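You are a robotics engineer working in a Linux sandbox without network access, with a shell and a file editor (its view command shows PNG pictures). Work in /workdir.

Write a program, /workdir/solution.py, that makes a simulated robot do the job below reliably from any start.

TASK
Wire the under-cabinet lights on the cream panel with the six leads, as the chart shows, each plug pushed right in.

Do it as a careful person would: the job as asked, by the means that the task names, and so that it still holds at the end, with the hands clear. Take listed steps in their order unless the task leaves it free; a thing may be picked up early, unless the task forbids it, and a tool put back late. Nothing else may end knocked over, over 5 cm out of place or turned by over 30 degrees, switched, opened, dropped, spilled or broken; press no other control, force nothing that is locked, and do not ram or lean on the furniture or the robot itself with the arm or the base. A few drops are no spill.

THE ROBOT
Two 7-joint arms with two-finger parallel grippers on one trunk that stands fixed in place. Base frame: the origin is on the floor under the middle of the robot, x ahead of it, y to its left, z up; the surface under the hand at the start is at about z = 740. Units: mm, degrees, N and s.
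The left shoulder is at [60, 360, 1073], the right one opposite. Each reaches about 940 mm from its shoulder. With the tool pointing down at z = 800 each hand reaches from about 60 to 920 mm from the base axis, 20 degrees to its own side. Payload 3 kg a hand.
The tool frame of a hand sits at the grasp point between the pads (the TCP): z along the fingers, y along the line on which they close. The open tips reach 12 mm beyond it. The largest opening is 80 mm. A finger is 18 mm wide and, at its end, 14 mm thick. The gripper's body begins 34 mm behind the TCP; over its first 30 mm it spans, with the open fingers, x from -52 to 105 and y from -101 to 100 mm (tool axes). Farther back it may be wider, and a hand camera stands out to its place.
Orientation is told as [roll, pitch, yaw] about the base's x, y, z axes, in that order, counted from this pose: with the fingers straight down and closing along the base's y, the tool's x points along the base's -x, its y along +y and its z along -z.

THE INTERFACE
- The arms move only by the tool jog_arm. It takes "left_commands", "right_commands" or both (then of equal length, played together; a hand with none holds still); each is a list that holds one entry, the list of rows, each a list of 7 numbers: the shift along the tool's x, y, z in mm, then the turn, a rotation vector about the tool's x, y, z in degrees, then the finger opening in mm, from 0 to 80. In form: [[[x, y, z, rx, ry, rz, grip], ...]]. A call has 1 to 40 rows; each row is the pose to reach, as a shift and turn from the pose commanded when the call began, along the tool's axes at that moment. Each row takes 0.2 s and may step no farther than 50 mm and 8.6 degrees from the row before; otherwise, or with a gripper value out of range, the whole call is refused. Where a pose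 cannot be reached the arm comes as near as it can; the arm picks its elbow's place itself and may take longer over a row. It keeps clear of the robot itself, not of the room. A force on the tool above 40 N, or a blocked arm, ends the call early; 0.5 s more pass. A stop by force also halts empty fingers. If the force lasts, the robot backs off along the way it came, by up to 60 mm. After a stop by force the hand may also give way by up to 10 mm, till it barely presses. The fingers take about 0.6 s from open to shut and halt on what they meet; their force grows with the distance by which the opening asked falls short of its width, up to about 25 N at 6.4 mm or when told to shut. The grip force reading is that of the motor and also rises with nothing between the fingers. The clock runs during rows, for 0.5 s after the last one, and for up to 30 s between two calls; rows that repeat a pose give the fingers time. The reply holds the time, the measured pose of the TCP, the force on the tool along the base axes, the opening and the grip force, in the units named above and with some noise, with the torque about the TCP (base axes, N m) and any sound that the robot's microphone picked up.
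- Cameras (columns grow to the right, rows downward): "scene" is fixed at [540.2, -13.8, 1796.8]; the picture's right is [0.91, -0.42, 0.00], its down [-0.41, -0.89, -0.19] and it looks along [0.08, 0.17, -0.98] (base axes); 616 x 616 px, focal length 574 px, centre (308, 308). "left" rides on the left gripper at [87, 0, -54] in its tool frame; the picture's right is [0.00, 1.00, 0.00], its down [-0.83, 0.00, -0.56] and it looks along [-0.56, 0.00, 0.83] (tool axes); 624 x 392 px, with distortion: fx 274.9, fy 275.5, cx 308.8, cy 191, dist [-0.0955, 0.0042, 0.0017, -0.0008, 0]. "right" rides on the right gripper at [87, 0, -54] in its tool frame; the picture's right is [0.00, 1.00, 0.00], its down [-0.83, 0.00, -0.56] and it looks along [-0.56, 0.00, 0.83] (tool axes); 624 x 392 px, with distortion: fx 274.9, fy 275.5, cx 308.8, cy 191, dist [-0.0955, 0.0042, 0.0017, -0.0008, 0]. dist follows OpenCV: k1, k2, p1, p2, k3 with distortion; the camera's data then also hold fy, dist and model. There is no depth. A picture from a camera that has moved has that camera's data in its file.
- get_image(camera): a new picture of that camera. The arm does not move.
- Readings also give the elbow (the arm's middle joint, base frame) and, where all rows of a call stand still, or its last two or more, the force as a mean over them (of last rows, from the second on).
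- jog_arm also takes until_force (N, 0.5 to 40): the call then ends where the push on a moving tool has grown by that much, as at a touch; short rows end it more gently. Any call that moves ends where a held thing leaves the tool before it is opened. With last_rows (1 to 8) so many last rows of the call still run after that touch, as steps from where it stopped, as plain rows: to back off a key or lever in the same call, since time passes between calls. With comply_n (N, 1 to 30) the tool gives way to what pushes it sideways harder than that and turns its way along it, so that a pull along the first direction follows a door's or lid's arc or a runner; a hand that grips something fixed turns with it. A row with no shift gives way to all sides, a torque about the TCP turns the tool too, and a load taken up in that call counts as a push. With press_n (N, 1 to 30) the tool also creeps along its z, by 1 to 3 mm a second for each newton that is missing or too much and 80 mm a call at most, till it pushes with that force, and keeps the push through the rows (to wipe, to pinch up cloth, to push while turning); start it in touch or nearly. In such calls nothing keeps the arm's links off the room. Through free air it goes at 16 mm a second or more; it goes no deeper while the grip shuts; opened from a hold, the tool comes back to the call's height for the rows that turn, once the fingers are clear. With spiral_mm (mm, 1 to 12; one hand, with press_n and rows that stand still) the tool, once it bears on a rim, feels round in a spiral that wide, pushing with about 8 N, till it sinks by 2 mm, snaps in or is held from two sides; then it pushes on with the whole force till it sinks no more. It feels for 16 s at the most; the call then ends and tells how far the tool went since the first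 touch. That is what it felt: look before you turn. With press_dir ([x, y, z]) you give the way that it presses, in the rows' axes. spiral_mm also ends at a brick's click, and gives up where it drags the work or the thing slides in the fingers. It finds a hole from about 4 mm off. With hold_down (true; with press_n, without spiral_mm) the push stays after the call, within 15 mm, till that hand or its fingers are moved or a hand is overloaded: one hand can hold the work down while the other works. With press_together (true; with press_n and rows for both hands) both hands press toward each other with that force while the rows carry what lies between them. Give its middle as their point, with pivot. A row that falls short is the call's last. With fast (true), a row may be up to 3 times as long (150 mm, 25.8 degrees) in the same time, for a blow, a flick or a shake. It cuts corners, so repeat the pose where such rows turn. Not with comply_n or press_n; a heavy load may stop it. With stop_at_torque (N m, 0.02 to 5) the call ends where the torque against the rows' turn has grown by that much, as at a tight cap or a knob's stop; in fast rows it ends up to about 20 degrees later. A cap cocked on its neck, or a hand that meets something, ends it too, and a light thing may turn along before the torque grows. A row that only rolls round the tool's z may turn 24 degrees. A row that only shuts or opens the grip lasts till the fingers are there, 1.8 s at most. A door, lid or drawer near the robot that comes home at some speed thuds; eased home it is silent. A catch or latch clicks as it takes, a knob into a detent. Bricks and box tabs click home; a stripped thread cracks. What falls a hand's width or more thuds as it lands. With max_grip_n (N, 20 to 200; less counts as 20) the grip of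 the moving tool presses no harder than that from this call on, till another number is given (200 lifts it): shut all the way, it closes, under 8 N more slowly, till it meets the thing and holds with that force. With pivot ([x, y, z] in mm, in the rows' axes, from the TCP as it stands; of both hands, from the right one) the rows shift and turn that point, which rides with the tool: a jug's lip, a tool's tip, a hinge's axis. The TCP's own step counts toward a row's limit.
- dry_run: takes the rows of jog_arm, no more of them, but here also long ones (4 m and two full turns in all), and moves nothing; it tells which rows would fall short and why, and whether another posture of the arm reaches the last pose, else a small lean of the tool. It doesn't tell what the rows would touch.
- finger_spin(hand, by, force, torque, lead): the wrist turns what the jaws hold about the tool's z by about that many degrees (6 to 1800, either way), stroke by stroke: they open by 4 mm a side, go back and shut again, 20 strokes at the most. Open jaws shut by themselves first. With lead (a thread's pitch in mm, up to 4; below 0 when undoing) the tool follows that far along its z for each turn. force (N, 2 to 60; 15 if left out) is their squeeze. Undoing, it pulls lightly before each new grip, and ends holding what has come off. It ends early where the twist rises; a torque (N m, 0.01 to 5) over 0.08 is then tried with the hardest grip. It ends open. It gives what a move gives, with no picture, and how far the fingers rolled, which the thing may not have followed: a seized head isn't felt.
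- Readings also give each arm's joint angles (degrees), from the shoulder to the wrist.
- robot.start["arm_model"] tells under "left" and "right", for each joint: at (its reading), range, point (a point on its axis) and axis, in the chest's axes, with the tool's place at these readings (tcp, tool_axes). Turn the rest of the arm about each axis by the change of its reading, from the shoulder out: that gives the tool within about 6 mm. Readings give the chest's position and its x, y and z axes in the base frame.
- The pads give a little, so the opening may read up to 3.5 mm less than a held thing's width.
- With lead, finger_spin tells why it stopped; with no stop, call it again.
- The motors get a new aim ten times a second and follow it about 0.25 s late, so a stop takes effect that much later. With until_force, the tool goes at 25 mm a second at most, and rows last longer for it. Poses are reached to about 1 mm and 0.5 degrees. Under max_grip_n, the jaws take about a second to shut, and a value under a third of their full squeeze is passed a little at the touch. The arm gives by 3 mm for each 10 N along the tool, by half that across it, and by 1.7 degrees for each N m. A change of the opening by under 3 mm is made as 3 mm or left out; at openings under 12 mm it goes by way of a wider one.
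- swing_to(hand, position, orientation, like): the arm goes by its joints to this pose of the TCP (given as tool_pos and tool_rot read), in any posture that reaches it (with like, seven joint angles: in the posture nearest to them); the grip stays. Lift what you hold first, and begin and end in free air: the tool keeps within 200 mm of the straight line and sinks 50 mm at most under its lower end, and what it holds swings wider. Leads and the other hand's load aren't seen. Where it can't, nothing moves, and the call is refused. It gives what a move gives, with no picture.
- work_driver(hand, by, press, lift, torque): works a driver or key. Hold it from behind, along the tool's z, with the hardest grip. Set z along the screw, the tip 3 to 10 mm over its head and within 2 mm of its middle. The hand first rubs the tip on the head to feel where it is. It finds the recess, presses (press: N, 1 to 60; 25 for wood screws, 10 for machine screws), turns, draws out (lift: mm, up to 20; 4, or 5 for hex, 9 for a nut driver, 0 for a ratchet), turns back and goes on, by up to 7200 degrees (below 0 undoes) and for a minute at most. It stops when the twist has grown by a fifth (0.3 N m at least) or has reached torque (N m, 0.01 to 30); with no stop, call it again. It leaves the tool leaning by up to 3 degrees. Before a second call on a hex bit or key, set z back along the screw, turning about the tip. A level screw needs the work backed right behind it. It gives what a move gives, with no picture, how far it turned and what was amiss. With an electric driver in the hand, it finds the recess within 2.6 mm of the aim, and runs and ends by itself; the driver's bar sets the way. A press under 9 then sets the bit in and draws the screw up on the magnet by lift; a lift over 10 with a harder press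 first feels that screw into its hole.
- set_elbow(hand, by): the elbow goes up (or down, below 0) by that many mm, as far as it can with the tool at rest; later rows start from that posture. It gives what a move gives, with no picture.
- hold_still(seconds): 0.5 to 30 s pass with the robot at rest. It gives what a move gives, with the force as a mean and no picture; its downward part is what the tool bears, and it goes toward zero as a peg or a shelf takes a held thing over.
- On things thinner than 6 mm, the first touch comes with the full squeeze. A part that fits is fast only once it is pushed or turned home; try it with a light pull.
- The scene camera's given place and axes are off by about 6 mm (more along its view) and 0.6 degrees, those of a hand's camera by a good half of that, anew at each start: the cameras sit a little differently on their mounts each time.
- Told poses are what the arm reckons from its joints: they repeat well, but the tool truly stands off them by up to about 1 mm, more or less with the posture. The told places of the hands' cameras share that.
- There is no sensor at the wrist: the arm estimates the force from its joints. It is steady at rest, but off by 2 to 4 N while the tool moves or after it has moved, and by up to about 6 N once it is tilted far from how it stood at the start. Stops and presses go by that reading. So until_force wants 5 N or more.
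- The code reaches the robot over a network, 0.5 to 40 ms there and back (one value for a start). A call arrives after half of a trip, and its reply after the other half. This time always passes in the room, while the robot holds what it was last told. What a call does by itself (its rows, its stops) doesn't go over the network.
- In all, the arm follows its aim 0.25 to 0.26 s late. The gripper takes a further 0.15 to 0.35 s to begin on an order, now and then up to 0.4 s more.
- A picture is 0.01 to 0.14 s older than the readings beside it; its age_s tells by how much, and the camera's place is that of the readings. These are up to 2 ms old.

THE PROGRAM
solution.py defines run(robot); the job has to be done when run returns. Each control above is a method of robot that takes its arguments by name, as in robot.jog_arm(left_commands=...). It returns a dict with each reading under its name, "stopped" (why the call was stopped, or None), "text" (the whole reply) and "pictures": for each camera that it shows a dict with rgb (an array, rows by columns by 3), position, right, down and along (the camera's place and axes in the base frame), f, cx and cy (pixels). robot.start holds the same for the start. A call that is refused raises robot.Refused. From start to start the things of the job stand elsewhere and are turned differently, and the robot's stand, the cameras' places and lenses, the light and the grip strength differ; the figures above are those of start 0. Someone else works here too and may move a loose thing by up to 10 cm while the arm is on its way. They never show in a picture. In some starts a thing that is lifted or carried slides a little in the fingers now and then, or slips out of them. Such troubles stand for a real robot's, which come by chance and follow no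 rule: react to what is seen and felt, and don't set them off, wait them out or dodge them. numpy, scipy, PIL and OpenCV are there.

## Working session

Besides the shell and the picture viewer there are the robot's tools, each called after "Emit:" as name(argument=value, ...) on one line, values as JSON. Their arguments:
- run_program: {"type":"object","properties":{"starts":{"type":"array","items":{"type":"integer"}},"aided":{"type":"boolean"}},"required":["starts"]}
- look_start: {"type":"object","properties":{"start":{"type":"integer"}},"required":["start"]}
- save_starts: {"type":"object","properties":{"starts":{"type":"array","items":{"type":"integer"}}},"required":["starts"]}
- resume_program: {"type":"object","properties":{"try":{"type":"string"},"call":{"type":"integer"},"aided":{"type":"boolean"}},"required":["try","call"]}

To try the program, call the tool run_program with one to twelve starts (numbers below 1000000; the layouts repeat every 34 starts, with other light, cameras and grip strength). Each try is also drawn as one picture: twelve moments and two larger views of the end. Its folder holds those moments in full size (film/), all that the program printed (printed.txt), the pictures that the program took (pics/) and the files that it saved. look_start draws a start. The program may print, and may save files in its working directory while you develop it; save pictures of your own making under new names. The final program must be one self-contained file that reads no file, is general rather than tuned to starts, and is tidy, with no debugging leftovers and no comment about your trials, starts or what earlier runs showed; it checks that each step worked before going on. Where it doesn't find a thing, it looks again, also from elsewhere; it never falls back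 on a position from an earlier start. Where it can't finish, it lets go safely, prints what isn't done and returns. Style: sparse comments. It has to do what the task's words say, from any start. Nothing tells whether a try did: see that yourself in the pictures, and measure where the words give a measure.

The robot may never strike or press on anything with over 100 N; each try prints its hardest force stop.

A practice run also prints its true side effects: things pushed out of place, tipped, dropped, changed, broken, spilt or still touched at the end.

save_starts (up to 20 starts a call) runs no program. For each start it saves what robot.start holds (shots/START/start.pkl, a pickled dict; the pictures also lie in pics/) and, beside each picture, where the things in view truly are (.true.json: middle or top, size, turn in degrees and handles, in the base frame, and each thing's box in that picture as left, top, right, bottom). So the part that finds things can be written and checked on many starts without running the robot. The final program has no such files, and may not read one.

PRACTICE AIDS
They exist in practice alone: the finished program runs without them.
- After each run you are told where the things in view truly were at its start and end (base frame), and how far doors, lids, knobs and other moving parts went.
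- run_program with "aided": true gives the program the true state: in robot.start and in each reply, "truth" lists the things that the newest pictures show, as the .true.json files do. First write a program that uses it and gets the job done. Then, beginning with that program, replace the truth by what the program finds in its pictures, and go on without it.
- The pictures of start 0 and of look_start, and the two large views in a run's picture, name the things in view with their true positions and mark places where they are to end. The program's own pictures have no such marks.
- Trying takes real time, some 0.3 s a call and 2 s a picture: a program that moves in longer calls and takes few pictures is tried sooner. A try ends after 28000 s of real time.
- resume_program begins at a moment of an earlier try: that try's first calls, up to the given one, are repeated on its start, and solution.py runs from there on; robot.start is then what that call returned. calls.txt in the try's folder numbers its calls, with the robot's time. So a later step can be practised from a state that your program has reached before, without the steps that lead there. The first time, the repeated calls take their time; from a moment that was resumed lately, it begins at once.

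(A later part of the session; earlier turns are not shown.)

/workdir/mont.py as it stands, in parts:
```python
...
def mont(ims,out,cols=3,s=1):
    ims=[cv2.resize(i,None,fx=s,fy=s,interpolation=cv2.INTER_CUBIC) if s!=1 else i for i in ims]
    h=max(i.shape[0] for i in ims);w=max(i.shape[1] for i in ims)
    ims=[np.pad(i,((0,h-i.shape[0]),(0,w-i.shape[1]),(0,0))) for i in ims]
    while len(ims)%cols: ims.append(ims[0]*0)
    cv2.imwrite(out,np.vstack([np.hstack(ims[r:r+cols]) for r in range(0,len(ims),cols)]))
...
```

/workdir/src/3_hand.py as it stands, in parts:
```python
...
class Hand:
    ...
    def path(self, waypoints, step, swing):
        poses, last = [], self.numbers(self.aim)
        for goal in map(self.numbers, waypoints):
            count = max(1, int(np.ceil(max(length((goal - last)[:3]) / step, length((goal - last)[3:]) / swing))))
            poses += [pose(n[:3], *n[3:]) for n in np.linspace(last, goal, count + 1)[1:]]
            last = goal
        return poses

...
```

View /workdir/start0/pics/000_scene.png

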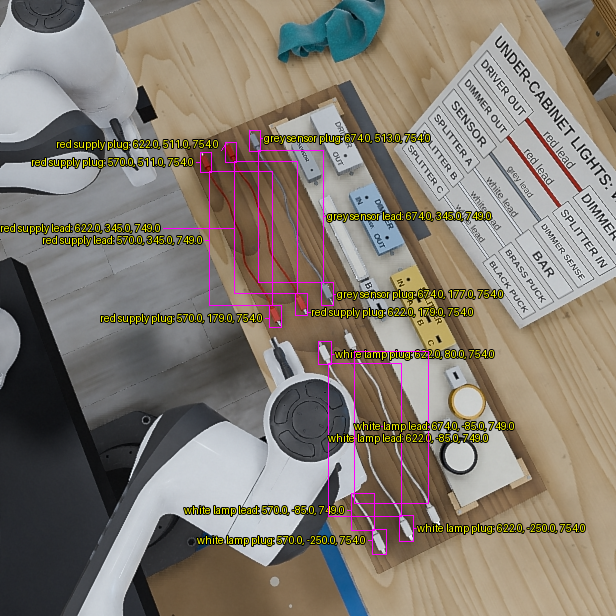

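```bash
cd /workdir; ls runs runs/010_start1 runs/010_start1/film; grep -v "   jog\|PIC" runs/010_start1/log.txt | cut -c1-200 | head -230
```

```text
runs:
003_start0
004_start0
005_start0
006_start0
007_start0
008_start0
009_start0
009_start22
009_start4
009_start8
010_start0
010_start1
010_start4
010_start5

runs/010_start1:
calls.txt
ev.pkl
film
film.png
log.txt
pics
printed.txt
solution.py

runs/010_start1/film:
00_0s.png
01_26s.png
02_51s.png
03_72s.png
04_95s.png
05_122s.png
06_164s.png
07_214s.png
08_263s.png
09_320s.png
10_386s.png
11_441s.png
[11 20s] fit_panel [815.6 135.1 778.3] -0.00 [1.2, 2.51, 1.94, -0.1, -0.1, -0.13] 22  (1.2)
[23 40s] fit_panel [816.1 136.1 778.9] 0.13 [-3.81, -2.02, 1.54, 0.1, 0.12, -0.33] 16  (1.0)
[30 51s] find_leads red [571.  186.2] | red [622.  185.4] | white [ 572.  -248.8] | white [571.3  80.2] | white [ 624.  -249.6] | white [623.3  81.4] | white [675.3  81.5] | white [ 677.  -248.5] | gr
[30 51s] ==== CONNECT BRASS PUCK [ 677.  -248.5  753.9] yaw -87.9 el 0.0 roll -0.0
[36 58s] fit_plug [34, 36] white [ 674.8 -249.5  755. ] yaw -89.7 el -0.6 roll -1.5 q 1.21 (0.0)
[36 58s] fit_plug [34, 36] white [ 674.9 -249.3  755. ] yaw -88.8 el -1.9 roll 110.2 q 0.04 (0.0)
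[36 58s] plan 17.1 Grasp(angle=50, back=24, roll=0, flip=False) (0.1)
[38 62s] fit_plug [34, 36, 38] white [ 674.7 -249.7  755.1] yaw -89.8 el -0.1 roll -1.3 q 1.19 (0.0)
[41 66s] INSERT BRASS PUCK lean 270 7.9
[42 66s] fit_plug [42] white [ 675.1 -250.2  755. ] yaw -90.1 el 0.8 roll 180.0 q 1.16 (0.0)
[42 66s] check_hold [ 0.8 -0.  16.1] ang 49.7 -> [ 1.2 -0.4 16.5] ang 50.6 q 1.16 (0.0)
[44 67s] fit_plug [44] white [ 674.6 -250.1  794.5] yaw -90.3 el 0.8 roll 180.0 q 1.14 (0.0)
[44 67s] check_hold [ 0.8 -0.  16.1] ang 49.7 -> [ 0.9 -0.1 16.7] ang 50.6 q 1.14 (0.0)
[49 74s] fit_plug [49] white [815.3 -55.2 831. ] yaw -25.6 el -88.6 roll -115.6 q 0.40 (0.0)
[49 74s] check_hold [ 0.8 -0.  16.1] ang 49.7 -> [ 2.3 -0.7 15.9] ang 49.9 q 0.40 (0.0)
[49 74s] fit_panel [816.5 136.7 778.8] -0.04 [-3.81, -2.02, 1.54, 0.1, 0.12, -0.33] 2 ['SPLITTER C', 'BRASS PUCK'] (0.1)
[60 90s] DONE BRASS PUCK front [ 0. -4.  1.] heard snap
[61 90s] ==== CONNECT BLACK PUCK [ 624.  -249.6  753.9] yaw -87.9 el 0.0 roll -0.0
[65 95s] fit_plug [63, 65] white [ 623.  -249.2  754.5] yaw -89.6 el -1.3 roll -2.3 q 1.21 (0.0)
[65 95s] fit_plug [63, 65] white [ 623.8 -249.2  752.9] yaw -86.3 el -7.1 roll 105.7 q 0.16 (0.0)
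[65 95s] plan 12.5 Grasp(angle=45, back=24, roll=0, flip=False) (0.1)
[67 100s] fit_plug [63, 65, 67] white [ 623.  -249.5  754.6] yaw -89.6 el -3.5 roll -2.2 q 1.18 (0.1)
[70 104s] INSERT BLACK PUCK lean 270 0.3
[71 104s] fit_plug [71] white [ 623.1 -250.   755.1] yaw -90.5 el -8.4 roll 179.8 q 1.10 (0.0)
[71 104s] check_hold [ 0.7  0.  15. ] ang 45.2 -> [ 1.4 -0.  15. ] ang 40.3 q 1.10 (0.0)
[73 105s] fit_plug [73] white [ 623.3 -250.   794.8] yaw -90.3 el -7.5 roll 179.7 q 1.12 (0.0)
[73 105s] check_hold [ 0.7  0.  15. ] ang 45.2 -> [ 1.  -0.  14.7] ang 41.1 q 1.12 (0.0)
[77 111s] fit_plug [77] white [ 758.8 -129.   830.5] yaw -80.7 el -87.7 roll -170.6 q 0.52 (0.1)
[77 111s] check_hold [ 0.7  0.  15. ] ang 45.2 -> [ 1.3 -0.3 15.7] ang 47.5 q 0.52 (0.1)
[77 111s] fit_panel [816.6 136.2 779. ] -0.03 [-3.81, -2.02, 1.54, 0.1, 0.12, -0.33] 2 ['BLACK PUCK', 'BLACK PUCK'] (0.1)
[87 122s] DONE BLACK PUCK front [ 0.2 -1.   1. ] heard snap
[88 122s] ==== CONNECT SPLITTER C [623.3  81.4 753.9] yaw 88.1 el 0.0 roll -0.0
[94 132s] fit_plug [92, 94] white [631.   85.6 754.4] yaw 146.1 el 0.3 roll -0.2 q 1.29 (0.0)
[94 132s] fit_plug [92, 94] white [630.9  84.6 754.6] yaw 148.0 el 2.3 roll 84.0 q 0.06 (0.0)
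[94 132s] fit_plug [92, 94] white [685.4 126.  753.8] yaw 145.5 el -10.9 roll 23.8 q 1.15 (0.0)
[94 132s] fit_plug [92, 94] white [685.5 126.  754. ] yaw 146.1 el -9.4 roll 90.3 q 1.15 (0.0)
[94 132s] plan inf Grasp(angle=50, back=21, roll=-6, flip=False) (0.0)
[94 132s] TROUBLE no room to take the plug
[99 136s] fit_plug [97, 99] white [631.1  85.3 754.2] yaw 146.0 el 0.5 roll -0.1 q 1.32 (0.0)
[99 136s] fit_plug [97, 99] white [630.9  84.2 753.2] yaw 147.7 el -0.0 roll 96.7 q 0.50 (0.0)
[99 136s] plan inf Grasp(angle=50, back=21, roll=-6, flip=False) (0.0)
[99 136s] TROUBLE no room to take the plug
[104 140s] fit_plug [102, 104] white [631.3  85.3 754.1] yaw 146.0 el -0.4 roll -0.4 q 1.25 (0.0)
[104 140s] fit_plug [102, 104] white [631.3  84.1 753.3] yaw 148.0 el -2.3 roll 90.5 q 0.41 (0.0)
[104 140s] plan inf Grasp(angle=50, back=21, roll=-6, flip=False) (0.0)
[104 140s] TROUBLE no room to take the plug
[105 141s] ==== CONNECT SPLITTER B [685.4 126.  753.8] yaw 145.5 el -10.9 roll 23.8
[109 144s] fit_plug [107, 109] white [682.4 128.4 758.6] yaw 147.5 el -3.4 roll -10.6 q 0.58 (0.0)
[109 144s] fit_plug [107, 109] white [684.9 126.2 753.8] yaw 146.5 el -5.6 roll 90.2 q 1.18 (0.0)
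[109 144s] plan inf None (0.0)
[109 144s] TROUBLE no room to take the plug
[114 148s] fit_plug [112, 114] white [683.9 128.4 758.3] yaw 147.4 el 1.1 roll -15.8 q 0.56 (0.0)
[114 148s] fit_plug [112, 114] white [685.4 126.2 753.6] yaw 146.6 el -7.6 roll 90.0 q 1.14 (0.0)
[114 148s] plan inf None (0.0)
[114 148s] TROUBLE no room to take the plug
[119 152s] fit_plug [117, 119] white [682.2 127.1 756.3] yaw 141.5 el 14.7 roll -0.7 q 0.52 (0.0)
[119 152s] fit_plug [117, 119] white [685.3 126.2 753.5] yaw 146.7 el -5.3 roll 89.1 q 1.14 (0.0)
[119 152s] plan inf None (0.0)
[119 152s] TROUBLE no room to take the plug
[120 153s] ==== CONNECT SPLITTER A [571.3  80.2 753.9] yaw 88.1 el 0.0 roll -0.0
[124 157s] fit_plug [122, 124] white [570.8  79.1 754.4] yaw 90.1 el -1.0 roll 0.3 q 1.14 (0.1)
[124 157s] fit_plug [122, 124] white [570.4  79.1 755. ] yaw 90.6 el -0.2 roll 67.7 q 0.04 (0.1)
[124 157s] plan 11.1 Grasp(angle=36, back=24, roll=0, flip=False) (0.2)
[126 161s] fit_plug [122, 124, 126] white [570.7  79.3 754.8] yaw 90.0 el -2.5 roll -0.7 q 1.14 (0.1)
[129 165s] INSERT SPLITTER A lean 90 4.7
[130 165s] fit_plug [130] white [572.8  79.8 754.7] yaw 90.2 el -4.8 roll -179.9 q 1.32 (0.1)
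[130 165s] check_hold [-2.4 -0.  15.2] ang 36.0 -> [-2.1  0.4 15.6] ang 33.7 q 1.32 (0.1)
[132 167s] fit_plug [132] white [572.5  80.  793.8] yaw 90.1 el -4.2 roll -179.9 q 1.30 (0.1)
[132 167s] check_hold [-2.4 -0.  15.2] ang 36.0 -> [-2.6  0.4 15.8] ang 34.2 q 1.30 (0.1)
[137 173s] fit_plug [137] white [818.2  99.  830.4] yaw 141.9 el -86.9 roll -128.1 q 0.66 (0.1)
[137 173s] check_hold [-2.4 -0.  15.2] ang 36.0 -> [-0.9  0.4 15.2] ang 37.9 q 0.66 (0.1)
[137 173s] fit_panel [816.7 134.7 778.5] -0.09 [1.2, 2.51, 1.94, -0.1, -0.1, -0.13] 9  (0.3)
[148 202s] DONE SPLITTER A front [0.3 0.5 0.2] heard snap
[149 202s] ==== CONNECT BAR [ 649.1 -140.2  753.9] yaw -91.9 el 0.0 roll -0.0
[153 207s] fit_plug [151, 153] grey [863.5 -54.9 755.6] yaw -170.2 el 2.7 roll 26.7 q 0.14 (0.0)
[153 207s] fit_plug [151, 153] grey [854.8 -54.1 761.2] yaw -176.0 el 1.4 roll 125.1 q 0.07 (0.0)
[153 207s] fit_plug [151, 153] white [640.6 -94.8 754.6] yaw -140.5 el -3.9 roll 0.2 q 1.22 (0.0)
[153 207s] fit_plug [151, 153] white [642.2 -95.  751.5] yaw -137.8 el -8.5 roll 107.5 q 0.00 (0.0)
[153 207s] plan 50.2 Grasp(angle=41, back=21, roll=12, flip=False) (0.1)
[154 208s] TROUBLE the plug is out of reach
[159 212s] fit_plug [157, 159] white [640.5 -94.3 754.5] yaw -140.7 el -1.0 roll -0.3 q 1.12 (0.0)
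[159 212s] fit_plug [157, 159] white [641.1 -95.1 752.4] yaw -140.1 el -4.0 roll 106.2 q 0.51 (0.0)
[159 212s] fit_plug [157, 159] grey [861.7 -66.3 756.6] yaw 174.6 el 7.9 roll 36.7 q 0.04 (0.0)
[159 212s] fit_plug [157, 159] grey [864.4 -62.8 754.1] yaw 166.6 el 0.4 roll 126.4 q 0.04 (0.0)
[159 212s] plan inf Grasp(angle=50, back=21, roll=12, flip=False) (0.1)
[159 212s] TROUBLE no room to take the plug
[164 217s] fit_plug [162, 164] white [640.8 -94.4 754.3] yaw -140.8 el -1.1 roll -0.4 q 1.17 (0.0)
[164 217s] fit_plug [162, 164] white [641.5 -95.2 751.9] yaw -139.7 el -4.0 roll 106.9 q 0.53 (0.0)
[164 217s] fit_plug [162, 164] grey [867.  -62.4 754.4] yaw 159.9 el 14.6 roll -1.2 q 0.07 (0.0)
[164 217s] fit_plug [162, 164] grey [861.3 -62.9 754.5] yaw 161.0 el -4.0 roll 118.9 q 0.04 (0.0)
[164 217s] plan inf Grasp(angle=50, back=21, roll=12, flip=False) (0.1)
[164 217s] TROUBLE no room to take the plug
[165 218s] ==== CONNECT SPLITTER IN [622.3 508.3 753.3] yaw 88.1 el 0.0 roll -0.0
[169 223s] fit_plug [167, 169] red [623.1 508.9 755.1] yaw 88.7 el -3.2 roll -2.8 q 1.19 (0.0)
[169 223s] fit_plug [167, 169] red [624.7 509.5 751.9] yaw 86.2 el -4.1 roll 68.6 q 0.31 (0.0)
[169 223s] plan 5.0 Grasp(angle=45, back=21, roll=0, flip=False) (0.5)
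[171 228s] fit_plug [167, 169, 171] red [623.2 509.3 754.9] yaw 89.7 el -3.0 roll -1.3 q 1.12 (0.1)
[174 233s] INSERT SPLITTER IN lean 150 3.9
[175 233s] fit_plug [175] red [624.6 509.4 752.5] yaw 89.4 el -4.3 roll 180.0 q 1.30 (0.0)
[175 233s] check_hold [-2.1 -0.  13.3] ang 45.1 -> [-3.6  0.4 15.1] ang 43.8 q 1.30 (0.0)
[177 234s] fit_plug [177] red [624.2 509.1 791.7] yaw 89.5 el -4.7 roll -180.0 q 1.31 (0.0)
[177 234s] check_hold [-2.1 -0.  13.3] ang 45.1 -> [-4.4  0.2 15.7] ang 43.4 q 1.31 (0.0)
[182 241s] fit_plug [182] red [818.8 133.1 830.9] yaw -30.1 el -86.3 roll -0.0 q 0.55 (0.0)
[182 241s] check_hold [-2.1 -0.  13.3] ang 45.1 -> [-3.3 -0.6 15.3] ang 41.1 q 0.55 (0.0)
[182 241s] fit_panel [817.3 134.4 778.8] -0.14 [1.2, 2.51, 1.94, -0.1, -0.1, -0.13] 6 ['SPLITTER IN', 'SPLITTER B', 'SPLITTER C', 'DIMMER OUT', 'SPLITTER IN', 'BAR'] (0.2)
[195 263s] DONE SPLITTER IN front [1.9 0.3 4.7] heard 
[196 263s] ==== CONNECT DIMMER OUT [622.  185.4 753.9] yaw -87.9 el 0.0 roll -0.0
[200 266s] fit_plug [198, 200] red [627.7 128.2 754.2] yaw 152.7 el 2.4 roll -1.1 q 1.18 (0.0)
[200 266s] fit_plug [198, 200] red [629.1 125.2 748.9] yaw 154.7 el -3.3 roll 109.7 q 0.46 (0.0)
[200 266s] plan inf None (0.0)
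[200 266s] TROUBLE no room to take the plug
[205 271s] fit_plug [203, 205] red [627.8 128.2 755.4] yaw 153.5 el 0.9 roll -0.1 q 1.19 (0.0)
[205 271s] fit_plug [203, 205] red [628.1 127.1 752.9] yaw 155.6 el -2.6 roll 86.3 q 0.00 (0.0)
[205 271s] plan 40.2 Grasp(angle=50, back=24, roll=6, flip=False) (0.1)
[207 274s] fit_plug [203, 205, 207] red [627.8 128.4 755.2] yaw 153.8 el -0.6 roll 1.4 q 1.21 (0.1)
[209 276s] TROUBLE the fingers met something on the way down
[215 282s] fit_plug [213, 215] red [627.9 127.9 755.1] yaw 153.0 el -0.0 roll -0.4 q 1.16 (0.0)
[215 282s] fit_plug [213, 215] red [628.2 126.6 753.1] yaw 155.4 el 2.6 roll 90.5 q 0.14 (0.0)
[215 282s] plan inf None (0.1)
[215 282s] TROUBLE no room to take the plug
[216 283s] ==== CONNECT DRIVER OUT [570.3 508.2 753.3] yaw 88.1 el 0.0 roll -0.0
[220 287s] fit_plug [218, 220] red [571.2 509.1 754.8] yaw 88.6 el -2.7 roll -3.0 q 1.10 (0.0)
[220 287s] fit_plug [218, 220] red [572.7 509.5 751.6] yaw 85.8 el -5.0 roll 68.2 q 0.25 (0.0)
[220 287s] plan 1.9 Grasp(angle=41, back=21, roll=0, flip=False) (0.4)
[222 292s] fit_plug [218, 220, 222] red [571.2 509.2 754.5] yaw 88.9 el -2.6 roll -0.7 q 1.17 (0.1)
[225 296s] INSERT DRIVER OUT lean 120 1.6
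[226 296s] fit_plug [226] red [573.7 509.3 752.4] yaw 88.7 el -4.6 roll -179.9 q 1.23 (0.0)
[226 296s] check_hold [-2.8 -0.  13.6] ang 41.1 -> [-4.3  0.7 15.2] ang 39.1 q 1.23 (0.0)
[228 298s] fit_plug [228] red [574.  508.9 792. ] yaw 88.8 el -4.7 roll -179.9 q 1.27 (0.0)
[228 298s] check_hold [-2.8 -0.  13.6] ang 41.1 -> [-5.1  0.5 15.2] ang 39.0 q 1.27 (0.0)
[233 305s] fit_plug [233] red [820.8 397.2 830.7] yaw -66.9 el -89.1 roll -6.6 q 0.49 (0.0)
[233 305s] check_hold [-2.8 -0.  13.6] ang 41.1 -> [-4.1 -0.1 14.9] ang 40.1 q 0.49 (0.0)
[233 305s] fit_panel [817.7 134.7 778.8] -0.02 [1.2, 2.51, 1.94, -0.1, -0.1, -0.13] 5 ['DRIVER OUT', 'DIMMER IN', 'SENSOR', 'DRIVER OUT', 'SENSOR'] (0.2)
[244 320s] DONE DRIVER OUT front [-0.2  0.   0.6] heard snap
[245 320s] ==== CONNECT DIMMER IN [599.9 211.3 753.9] yaw -87.9 el 0.0 roll -0.0
[249 324s] fit_plug [247, 249] red [642.7 237.3 752.9] yaw -157.1 el 4.5 roll 3.3 q 1.11 (0.0)
[249 324s] fit_plug [247, 249] red [642.5 237.2 753.3] yaw -154.6 el 9.5 roll 106.8 q 0.13 (0.0)
[249 324s] plan 19.9 Grasp(angle=50, back=24, roll=0, flip=False) (0.3)
[251 328s] fit_plug [247, 249, 251] red [641.7 237.2 753.9] yaw -156.5 el 2.3 roll 2.7 q 0.88 (0.1)
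[254 332s] INSERT DIMMER IN lean 195 1.5
[255 332s] fit_plug [255] red [641.8 236.8 752.7] yaw -157.1 el -0.2 roll 179.9 q 1.32 (0.0)
[255 332s] check_hold [ 2.  -0.  15.5] ang 49.8 -> [ 1.3 -0.5 16.4] ang 47.3 q 1.32 (0.0)
[257 333s] fit_plug [257] red [642.1 237.  792.3] yaw -157.1 el -0.1 roll 179.9 q 1.31 (0.0)
[257 333s] check_hold [ 2.  -0.  15.5] ang 49.8 -> [ 0.7 -0.5 16.3] ang 47.4 q 1.31 (0.0)
[262 340s] fit_plug [262] red [820.6 308.  831.1] yaw 51.6 el -87.2 roll 36.6 q 1.07 (0.0)
[262 340s] check_hold [ 2.  -0.  15.5] ang 49.8 -> [ 0.2 -0.8 17.2] ang 47.2 q 1.07 (0.0)
[262 340s] fit_panel [817.8 134.8 778.6] -0.02 [1.2, 2.51, 1.94, -0.1, -0.1, -0.13] 5 ['DIMMER IN', 'DIMMER SENSE', 'DIMMER OUT', 'DIMMER IN', 'DIMMER SENSE'] (0.2)
[275 366s] DONE DIMMER IN front [-1.6 -0.7  3. ] heard 
[276 366s] ==== CONNECT SENSOR [675.3 508.4 753.3] yaw 88.1 el 0.0 roll -0.0
[280 370s] fit_plug [278, 280] grey [675.5 509.3 754.9] yaw 89.0 el -1.3 roll -1.3 q 1.14 (0.0)
[280 370s] fit_plug [278, 280] grey [677.  509.4 752. ] yaw 86.5 el -3.7 roll 70.3 q 0.45 (0.0)
[280 370s] plan 8.2 Grasp(angle=50, back=21, roll=-6, flip=False) (0.5)
[282 375s] fit_plug [278, 280, 282] grey [675.4 509.6 755.3] yaw 89.2 el -0.6 roll -2.0 q 1.17 (0.1)
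[285 379s] INSERT SENSOR lean 120 0.7
[286 379s] fit_plug [286] grey [676.5 509.7 753.8] yaw 89.0 el -2.1 roll 173.8 q 0.92 (0.0)
[286 379s] check_hold [-0.7 -0.  13.3] ang 50.2 -> [-1.7  0.4 14.6] ang 48.7 q 0.92 (0.0)
[288 380s] fit_plug [288] grey [676.2 509.3 792.9] yaw 89.0 el 0.6 roll 173.8 q 1.04 (0.0)
[288 380s] check_hold [-0.7 -0.  13.3] ang 50.2 -> [-2.   0.5 15.3] ang 51.4 q 1.04 (0.0)
[292 386s] fit_plug [292] grey [746.5 402.9 828.1] yaw -54.4 el -83.0 roll 5.4 q 0.57 (0.1)
[292 386s] check_hold [-0.7 -0.  13.3] ang 50.2 -> [ 3.6  0.6 11.9] ang 43.4 q 0.57 (0.1)
[292 386s] fit_panel [817.5 134.2 778.6] -0.01 [1.2, 2.51, 1.94, -0.1, -0.1, -0.13] 1 ['SENSOR'] (0.1)
[303 401s] DONE SENSOR front [-0.6  0.7  0.7] heard snap
[304 401s] ==== CONNECT DIMMER SENSE [675.  183.5 753.9] yaw -87.9 el 0.0 roll -0.0
[308 406s] fit_plug [306, 308] red [851.3 318.3 763.7] yaw -164.3 el -9.6 roll 7.0 q 0.07 (0.0)
[308 406s] fit_plug [306, 308] red [865.6 323.5 747.1] yaw -159.6 el -11.5 roll 89.8 q 0.04 (0.0)
[308 406s] fit_plug [306, 308] grey [683.2 180.4 754.3] yaw -125.4 el -0.5 roll 2.3 q 1.07 (0.0)
[308 406s] fit_plug [306, 308] grey [684.5 179.4 751.3] yaw -122.3 el -8.3 roll 110.1 q 0.65 (0.0)
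[308 406s] plan 39.9 Grasp(angle=50, back=21, roll=12, flip=False) (0.3)
[310 410s] fit_plug [306, 308, 310] grey [683.4 180.5 754.2] yaw -125.4 el -0.8 roll 4.0 q 1.12 (0.1)
[313 414s] INSERT DIMMER SENSE lean 195 3.3
[314 414s] fit_plug [314] grey [684.2 180.  754. ] yaw -127.0 el 1.8 roll -168.0 q 1.04 (0.0)
[314 414s] check_hold [-1.   0.  13.9] ang 49.9 -> [-1.3 -0.6 14.1] ang 52.8 q 1.04 (0.0)
[316 415s] fit_plug [316] grey [684.4 180.  793.3] yaw -127.1 el 0.5 roll -168.1 q 0.86 (0.0)
[316 415s] check_hold [-1.   0.  13.9] ang 49.9 -> [-1.7 -0.9 14.6] ang 51.5 q 0.86 (0.0)
[321 422s] fit_plug [321] grey [816.7 263.5 832.2] yaw -154.4 el -89.5 roll -169.5 q 0.61 (0.1)
[321 422s] check_hold [-1.   0.  13.9] ang 49.9 -> [-1.  -0.6 12.9] ang 50.4 q 0.61 (0.1)
[321 422s] fit_panel [817.7 134.3 778.8] -0.02 [1.2, 2.51, 1.94, -0.1, -0.1, -0.13] 2 ['DIMMER SENSE', 'DIMMER OUT'] (0.1)
[333 437s] DONE DIMMER SENSE front [ 0.6  1.  -0.8] heard snap
```

```bash
cd /workdir; cat mont.py; ls runs/010_start1/pics | grep scene.png | tr '\n' ' '; P=runs/010_start1/pics; python3 mont.py 2 1.4 $P/092_left.png $P/094_left.png $P/151_left.png $P/153_left.png $P/198_left.png $P/200_left.png
```

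```text
import sys,pickle,cv2,numpy as np
def mont(ims,out,cols=3,s=1):
    ims=[cv2.resize(i,None,fx=s,fy=s,interpolation=cv2.INTER_CUBIC) if s!=1 else i for i in ims]
    h=max(i.shape[0] for i in ims);w=max(i.shape[1] for i in ims)
    ims=[np.pad(i,((0,h-i.shape[0]),(0,w-i.shape[1]),(0,0))) for i in ims]
    while len(ims)%cols: ims.append(ims[0]*0)
    cv2.imwrite(out,np.vstack([np.hstack(ims[r:r+cols]) for r in range(0,len(ims),cols)]))
if __name__=='__main__':
    cols=int(sys.argv[1]);s=float(sys.argv[2])
    ims=[np.ascontiguousarray(pickle.load(open(f,'rb'))['pic']['rgb'][...,::-1]) if f.endswith('pkl') else cv2.imread(f) for f in sys.argv[3:]]
    for im,f in zip(ims,sys.argv[3:]): cv2.putText(im,f.split('/')[-1][:-4],(3,14),0,0.5,(0,255,0),1)
    mont(ims,'/workdir/v/a.png',cols,s)
000_scene.png 075_scene.png 106_scene.png 174_scene.png 225_scene.png 277_scene.png 310_scene.png 339_scene.png 370_scene.png [ WARN:0@0.008] global loadsave.cpp:275 findDecoder imread_('runs/010_start1/pics/092_left.png'): can't open/read file: check file path/integrity
[ WARN:0@0.008] global loadsave.cpp:275 findDecoder imread_('runs/010_start1/pics/094_left.png'): can't open/read file: check file path/integrity
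[ WARN:0@0.008] global loadsave.cpp:275 findDecoder imread_('runs/010_start1/pics/151_left.png'): can't open/read file: check file path/integrity
[ WARN:0@0.027] global loadsave.cpp:275 findDecoder imread_('runs/010_start1/pics/200_left.png'): can't open/read file: check file path/integrity
Traceback (most recent call last):
  File "/workdir/mont.py", line 12, in <module>
    mont(ims,'/workdir/v/a.png',cols,s)
    ~~~~^^^^^^^^^^^^^^^^^^^^^^^^^^^^^^^
  File "/workdir/mont.py", line 3, in mont
    ims=[cv2.resize(i,None,fx=s,fy=s,interpolation=cv2.INTER_CUBIC) if s!=1 else i for i in ims]
         ~~~~~~~~~~^^^^^^^^^^^^^^^^^^^^^^^^^^^^^^^^^^^^^^^^^^^^^^^^
cv2.error: OpenCV(4.12.0) /io/opencv/modules/imgproc/src/resize.cpp:4208: error: (-215:Assertion failed) !ssize.empty() in function 'resize'
```

View /workdir/v/a.png

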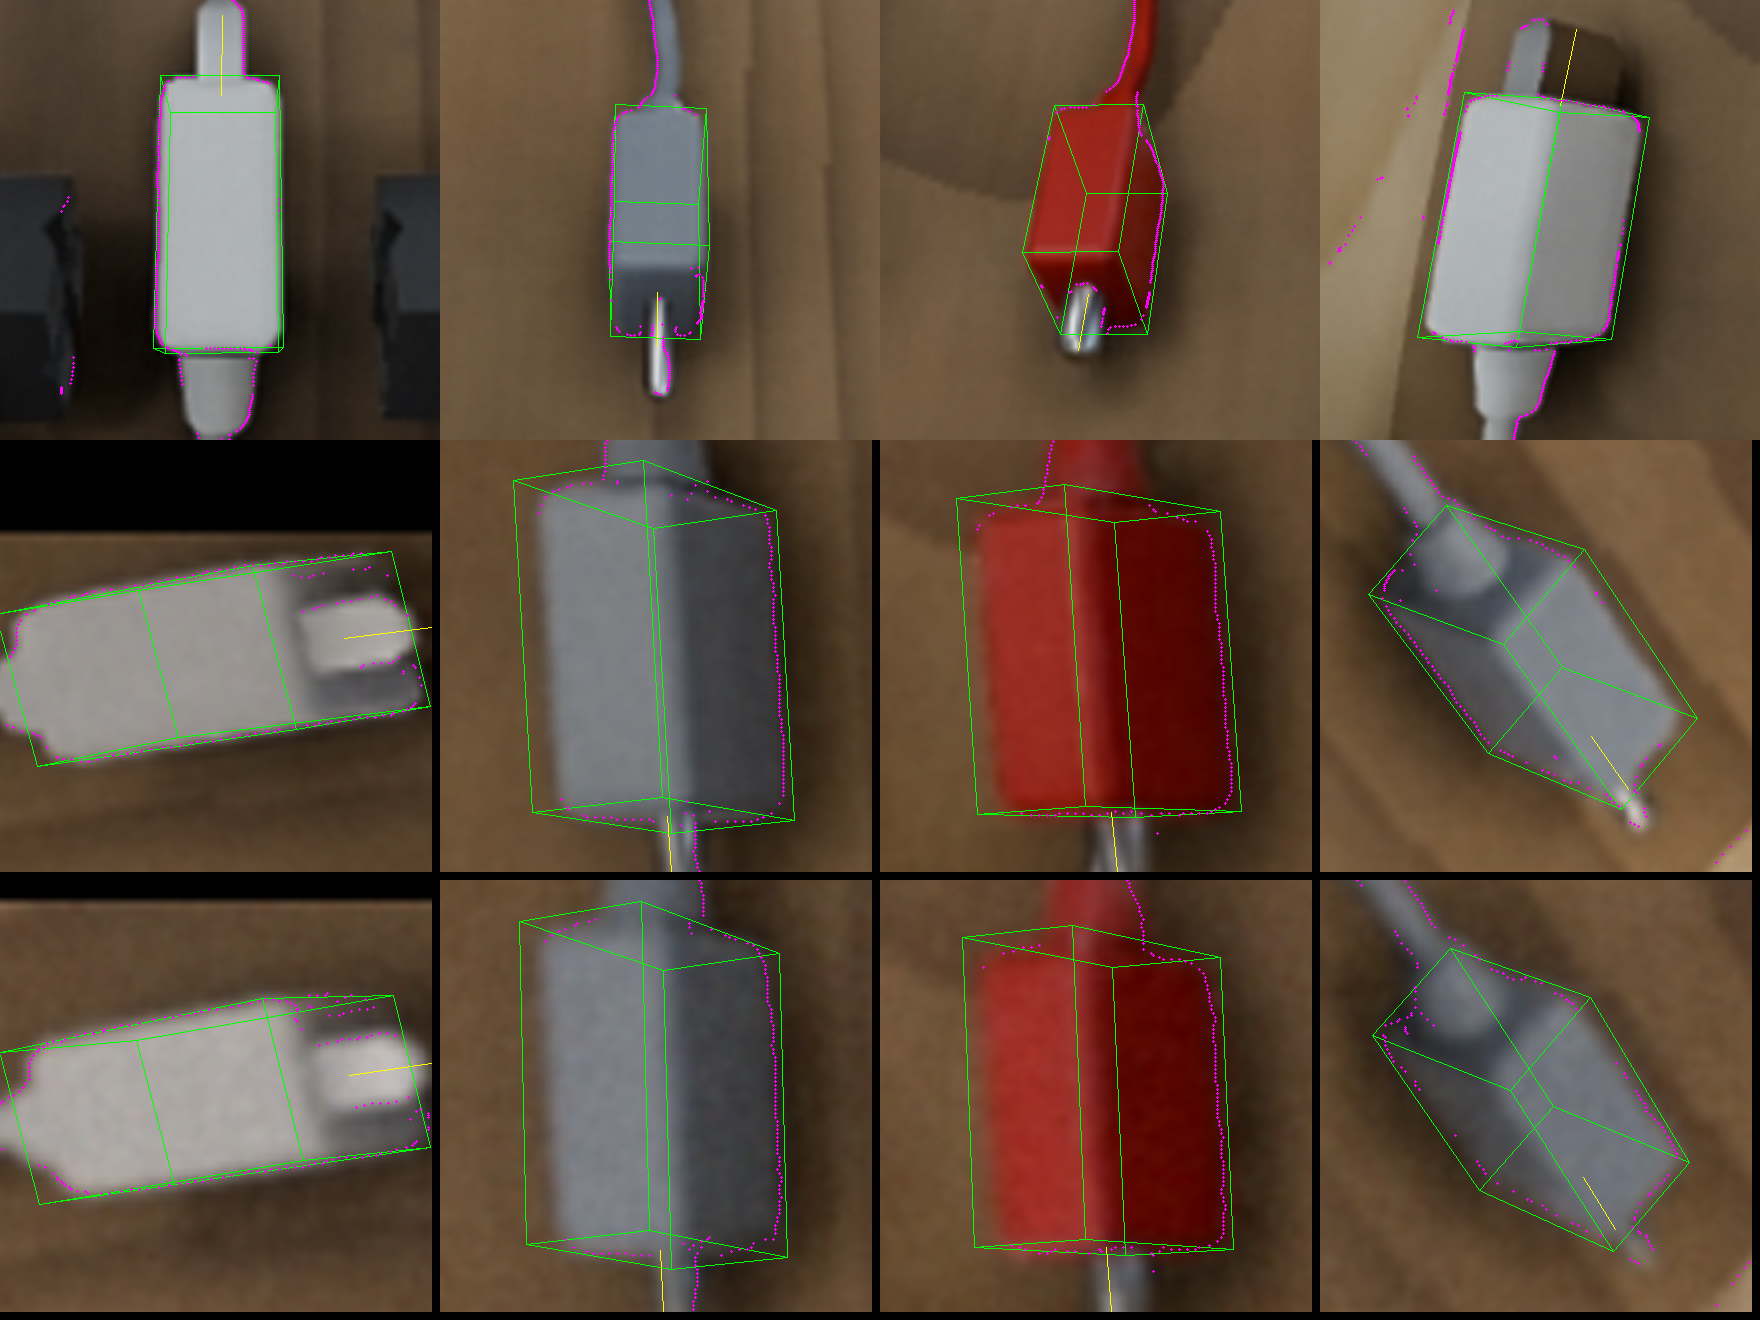

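```bash
cd /workdir; ls runs/010_start1/pics | grep png | tr '\n' ' '; echo; grep PIC runs/010_start1/log.txt | awk '{print $1}' | tr '\n' ' '; sed -n 40,62p runs/010_start1/calls.txt | cut -c1-200
```

```text
000_left.png 000_right.png 000_scene.png 004_left.png 006_left.png 009_left.png 011_left.png 014_left.png 019_right.png 022_right.png 025_right.png 029_right.png 033_right.png 038_left.png 042_right.png 045_right.png 048_right.png 052_right.png 055_right.png 059_right.png 061_right.png 068_right.png 073_right.png 075_scene.png 077_right.png 080_right.png 082_right.png 087_right.png 089_right.png 092_right.png 094_right.png 100_right.png 104_right.png 106_scene.png 111_left.png 113_left.png 116_left.png 118_left.png 122_left.png 124_left.png 127_left.png 129_left.png 133_left.png 135_left.png 138_left.png 140_left.png 144_left.png 146_left.png 148_left.png 153_left.png 155_left.png 158_left.png 161_left.png 168_left.png 172_left.png 174_scene.png 176_left.png 178_left.png 182_left.png 184_left.png 188_left.png 190_left.png 193_left.png 195_left.png 198_left.png 202_left.png 204_left.png 207_left.png 210_left.png 219_left.png 223_left.png 225_scene.png 227_left.png 229_left.png 232_left.png 234_left.png 236_left.png 243_left.png 245_left.png 248_left.png 250_left.png 253_left.png 257_left.png 259_left.png 262_left.png 264_left.png 271_left.png 275_left.png 277_scene.png 279_left.png 281_left.png 283_left.png 287_left.png 289_left.png 293_left.png 295_left.png 304_left.png 308_left.png 310_scene.png 312_left.png 314_left.png 316_left.png 320_left.png 322_left.png 324_left.png 327_left.png 333_left.png 337_left.png 339_scene.png 341_left.png 343_left.png 345_left.png 349_left.png 351_left.png 354_left.png 356_left.png 364_left.png 368_left.png 370_scene.png 
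[3 [5 [7 [9 [11 [15 [17 [20 [23 [26 [30 [34 [36 [38 [42 [44 [47 [49 [55 [59 [61 [63 [65 [67 [71 [73 [75 [77 [82 [86 [88 [92 [94 [97 [99 [102 [104 [107 [109 [112 [114 [117 [119 [122 [124 [126 [130 [132 [135 [137 [143 [147 [149 [151 [153 [157 [159 [162 [164 [167 [169 [171 [175 [177 [180 [182 [190 [194 [196 [198 [200 [203 [205 [207 [213 [215 [218 [220 [222 [226 [228 [231 [233 [239 [243 [245 [247 [249 [251 [255 [257 [260 [262 [270 [274 [276 [278 [280 [282 [286 [288 [290 [292 [298 [302 [304 [306 [308 [310 [314 [316 [319 [321 [328 [332 [334 40 64.4 s jog_arm
41 65.7 s jog_arm
42 65.7 s get_image
43 67.1 s jog_arm
44 67.1 s get_image
45 71.7 s jog_arm
46 72.4 s jog_arm
47 72.4 s get_image
48 73.8 s jog_arm
49 73.8 s get_image
50 75.4 s jog_arm
51 77.3 s jog_arm
52 82.4 s jog_arm
53 83.9 s jog_arm
54 85.2 s jog_arm
55 85.2 s get_image
56 86.0 s jog_arm
57 87.7 s jog_arm
58 89.1 s jog_arm
59 89.1 s get_image
60 90.2 s jog_arm
61 90.3 s get_image
62 93.8 s jog_arm
```

```bash
cd /workdir; cat > pm.py <<'E'
"""python3 pm.py run cols scale n1 n2 ... : montage of pictures by call number"""
import sys,re,glob,cv2,os
from mont import mont
def pics(run):
    ns=[int(l[1:].split()[0]) for l in open(f'{run}/log.txt') if '] PIC ' in l]
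    fs=sorted([f for f in glob.glob(f'{run}/pics/*.png')],key=lambda f:int(os.path.basename(f).split('_')[0]))
    fs=fs[len(fs)-len(ns):]
    return dict(zip(ns,fs))
if __name__=='__main__':
    run='runs/'+sys.argv[1]; m=pics(run); ims=[]
    ns=sys.argv[4:]
    if ns==['scene']: ns=[n for n in m if 'scene' in m[n]]
    for n in ns:
        im=cv2.imread(m[int(n)]); cv2.putText(im,str(n),(3,14),0,0.5,(0,255,0),1); ims.append(im)
    mont(ims,'v/a.png',int(sys.argv[2]),float(sys.argv[3]))
E
python3 pm.py 010_start1 2 1.4 92 94 151 153 198 200
```

```text
(no output)
```

View /workdir/v/a.png

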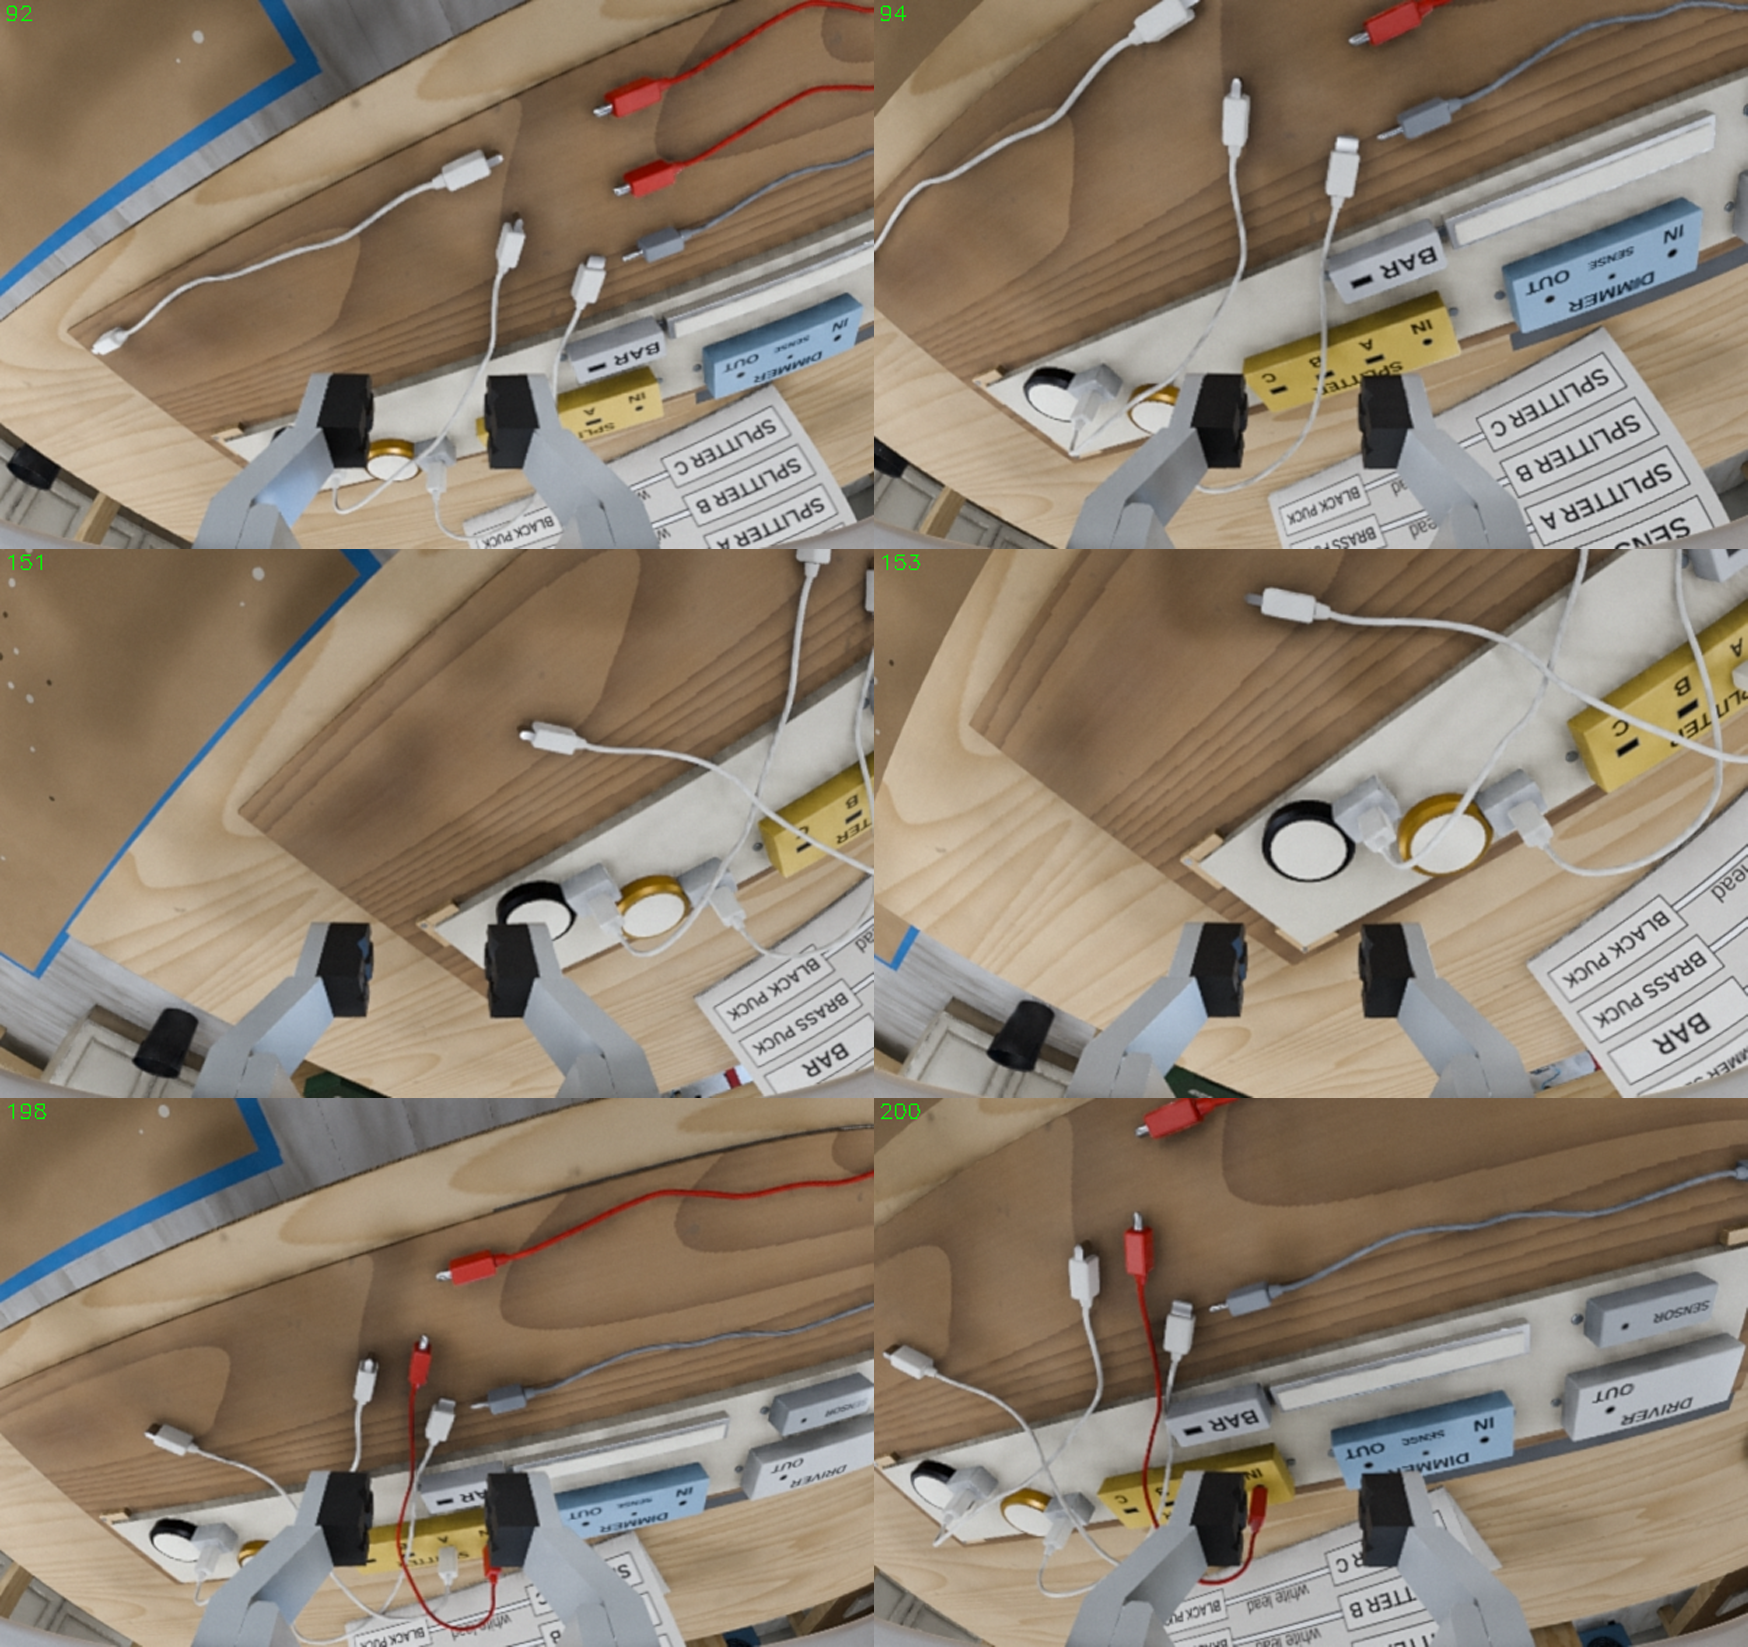

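```bash
cd /workdir; show(){ awk -v a=$2 -v b=$3 '{n=substr($1,2)+0; if(n>=a&&n<=b) print}' runs/$1/log.txt | grep -v "PIC\|fit_plug" | sed 's/ q \[[^]]*\]//' | cut -c1-230; }; show 010_start1 182 192; echo; show 010_start1 262 272; echo;  show 010_start1 233 240; grep -h "DONE" runs/010_start[45]/log.txt
```

```text
[182 241s] check_hold [-2.1 -0.  13.3] ang 45.1 -> [-3.3 -0.6 15.3] ang 41.1 q 0.55 (0.0)
[182 241s] fit_panel [817.3 134.4 778.8] -0.14 [1.2, 2.51, 1.94, -0.1, -0.1, -0.13] 6 ['SPLITTER IN', 'SPLITTER B', 'SPLITTER C', 'DIMMER OUT', 'SPLITTER IN', 'BAR'] (0.2)
[183 243s]    jog l 5  [807.6, 139.2, 814.0] [-0.1, -44.8, -30.0] F [-1.4, -0.8, -0.5] o 11.2   
[184 245s]    jog l 10 {'until_force': 7} [807.8, 139.7, 808.2] [0.0, -45.0, -30.1] F [-0.6, -1.1, -1.0] o 11.2 stopped in row 8 (left hand): the force on the tool changed by as much as was asked; the c  
[185 252s]    jog l 5 {'press_n': 15, 'spiral_mm': 4} [809.6, 140.5, 805.9] [-0.8, -45.2, -28.9] F [-2.2, -2.1, -3.6] o 11.2 stopped in row 5 (left hand): it sank and bears again, or is held from two sides; the comm  [2.1, 0.7, -2
[186 254s]    jog l 9  [809.6, 140.6, 805.5] [-0.9, -45.7, -28.9] F [-6.1, -2.0, 12.5] o 11.2   
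[187 256s]    jog l 4  [809.5, 140.4, 805.0] [-0.9, -45.8, -28.8] F [-7.1, -1.6, 16.2] o 11.2   
[188 257s]    jog l 4  [809.5, 140.4, 804.7] [-0.9, -45.9, -28.8] F [-7.3, -1.6, 18.1] o 11.2   
[189 258s]    jog l 4  [809.5, 140.5, 804.2] [-0.8, -46.1, -28.9] F [-8.4, -1.4, 22.3] o 11.2   
[191 259s]    jog l 1  [809.8, 140.3, 804.4] [-0.9, -45.3, -28.9] F [-1.8, -2.2, -2.6] o 11.2   
[192 260s]    jog l 2  [809.8, 140.3, 804.4] [-0.8, -45.3, -28.9] F [-1.9, -2.0, -2.9] o 22.2   

[262 340s] check_hold [ 2.  -0.  15.5] ang 49.8 -> [ 0.2 -0.8 17.2] ang 47.2 q 1.07 (0.0)
[262 340s] fit_panel [817.8 134.8 778.6] -0.02 [1.2, 2.51, 1.94, -0.1, -0.1, -0.13] 5 ['DIMMER IN', 'DIMMER SENSE', 'DIMMER OUT', 'DIMMER IN', 'DIMMER SENSE'] (0.2)
[263 342s]    jog l 5  [808.0, 305.1, 816.7] [0.1, -49.5, 14.9] F [-0.1, -0.5, 0.9] o 11.1   
[264 344s]    jog l 10 {'until_force': 7} [807.7, 305.1, 810.9] [0.2, -49.8, 15.0] F [-1.0, -0.1, 0.7] o 11.1 stopped in row 8 (left hand): the force on the tool changed by as much as was asked; the c  
[265 355s]    jog l 5 {'press_n': 15, 'spiral_mm': 4} [805.4, 303.5, 806.8] [1.6, -51.1, 13.5] F [1.0, -1.1, -0.8] o 11.2 stopped in row 5 (left hand): it sank and bears again, or is held from two sides; the comm  [-2.3, -1.6, -4.
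[266 357s]    jog l 7  [805.0, 303.5, 806.6] [1.6, -51.7, 13.7] F [-0.4, -2.1, 11.3] o 11.2   
[267 358s]    jog l 4  [805.0, 303.5, 806.5] [1.7, -51.9, 13.6] F [-0.7, -2.1, 14.6] o 11.2   
[268 360s]    jog l 4  [805.2, 303.5, 805.9] [1.7, -52.0, 13.7] F [-0.9, -2.2, 16.3] o 11.2   
[269 361s]    jog l 4  [805.1, 303.6, 805.8] [1.7, -52.1, 13.7] F [-1.4, -2.1, 20.0] o 11.2   
[271 362s]    jog l 1  [805.5, 303.8, 805.9] [1.6, -51.3, 13.6] F [1.1, -1.8, 0.4] o 11.2   
[272 363s]    jog l 2  [805.5, 303.9, 805.0] [1.6, -51.3, 13.6] F [-0.3, -2.5, -1.3] o 22.2   

[233 305s] check_hold [-2.8 -0.  13.6] ang 41.1 -> [-4.1 -0.1 14.9] ang 40.1 q 0.49 (0.0)
[233 305s] fit_panel [817.7 134.7 778.8] -0.02 [1.2, 2.51, 1.94, -0.1, -0.1, -0.13] 5 ['DRIVER OUT', 'DIMMER IN', 'SENSOR', 'DRIVER OUT', 'SENSOR'] (0.2)
[234 306s]    jog l 5  [814.2, 408.6, 814.2] [-0.2, -41.1, -60.2] F [-1.7, -0.5, -0.4] o 11.3   
[235 308s]    jog l 10 {'until_force': 7} [814.1, 408.7, 809.6] [-0.2, -41.0, -60.2] F [-1.3, 0.7, -1.1] o 11.3 stopped in row 7 (left hand): the force on the tool changed by as much as was asked; the c  
[236 313s]    jog l 5 {'press_n': 15, 'spiral_mm': 4} [811.8, 409.9, 800.6] [-0.1, -42.8, -60.4] F [-2.2, -0.6, -0.1] o 11.3 stopped in row 5 (left hand): it sank and bears again, or is held from two sides; the comm snap [-2.2, 1.
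[237 314s]    jog l 5  [811.8, 410.0, 800.5] [-0.1, -43.0, -60.5] F [-4.5, -1.4, 7.2] o 11.3   
[238 316s]    jog l 4  [811.8, 410.1, 800.4] [-0.1, -43.2, -60.5] F [-5.9, -1.7, 10.8] o 11.3   
[240 316s]    jog l 1  [811.8, 410.0, 800.5] [0.0, -43.0, -60.5] F [-2.5, -0.9, 2.1] o 11.3   
[60 107s] DONE BRASS PUCK front [ -1.7 -11.3   1.6] heard 
[89 144s] DONE BLACK PUCK front [ 0.5 -2.9 -0.3] heard snap
[151 219s] DONE SPLITTER A front [-0.5  0.9  0.5] heard snap
[181 260s] DONE BAR front [-0.8  2.  -1.3] heard snap
[212 307s] DONE SPLITTER IN front [1.7 0.5 2.6] heard snap
[258 365s] DONE DRIVER OUT front [-0.3  0.4  0.8] heard snap
[289 410s] DONE DIMMER IN front [-3.3 -1.5 -0.3] heard snap
[327 456s] DONE SENSOR front [ 0.6 -0.6  0.8] heard snap
[370 502s] DONE DIMMER SENSE front [-0.5  0.4 -0.1] heard snap
[60 92s] DONE BRASS PUCK front [-0.3  0.2 -1.3] heard snap
[90 144s] DONE BLACK PUCK front [-3.7 -4.2  0.7] heard 
[153 219s] DONE SPLITTER A front [2.4 0.9 0.6] heard snap
[199 279s] DONE SPLITTER IN front [0.5 0.1 0.7] heard snap
[235 329s] DONE DIMMER OUT front [4.1 0.5 0.1] heard snap
[264 364s] DONE DRIVER OUT front [ 1.3 -0.2  0.2] heard snap
[294 400s] DONE DIMMER IN front [ 1.7  0.4 -0.7] heard snap
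[322 439s] DONE SENSOR front [ 1.7 -1.4  1.4] heard snap
```

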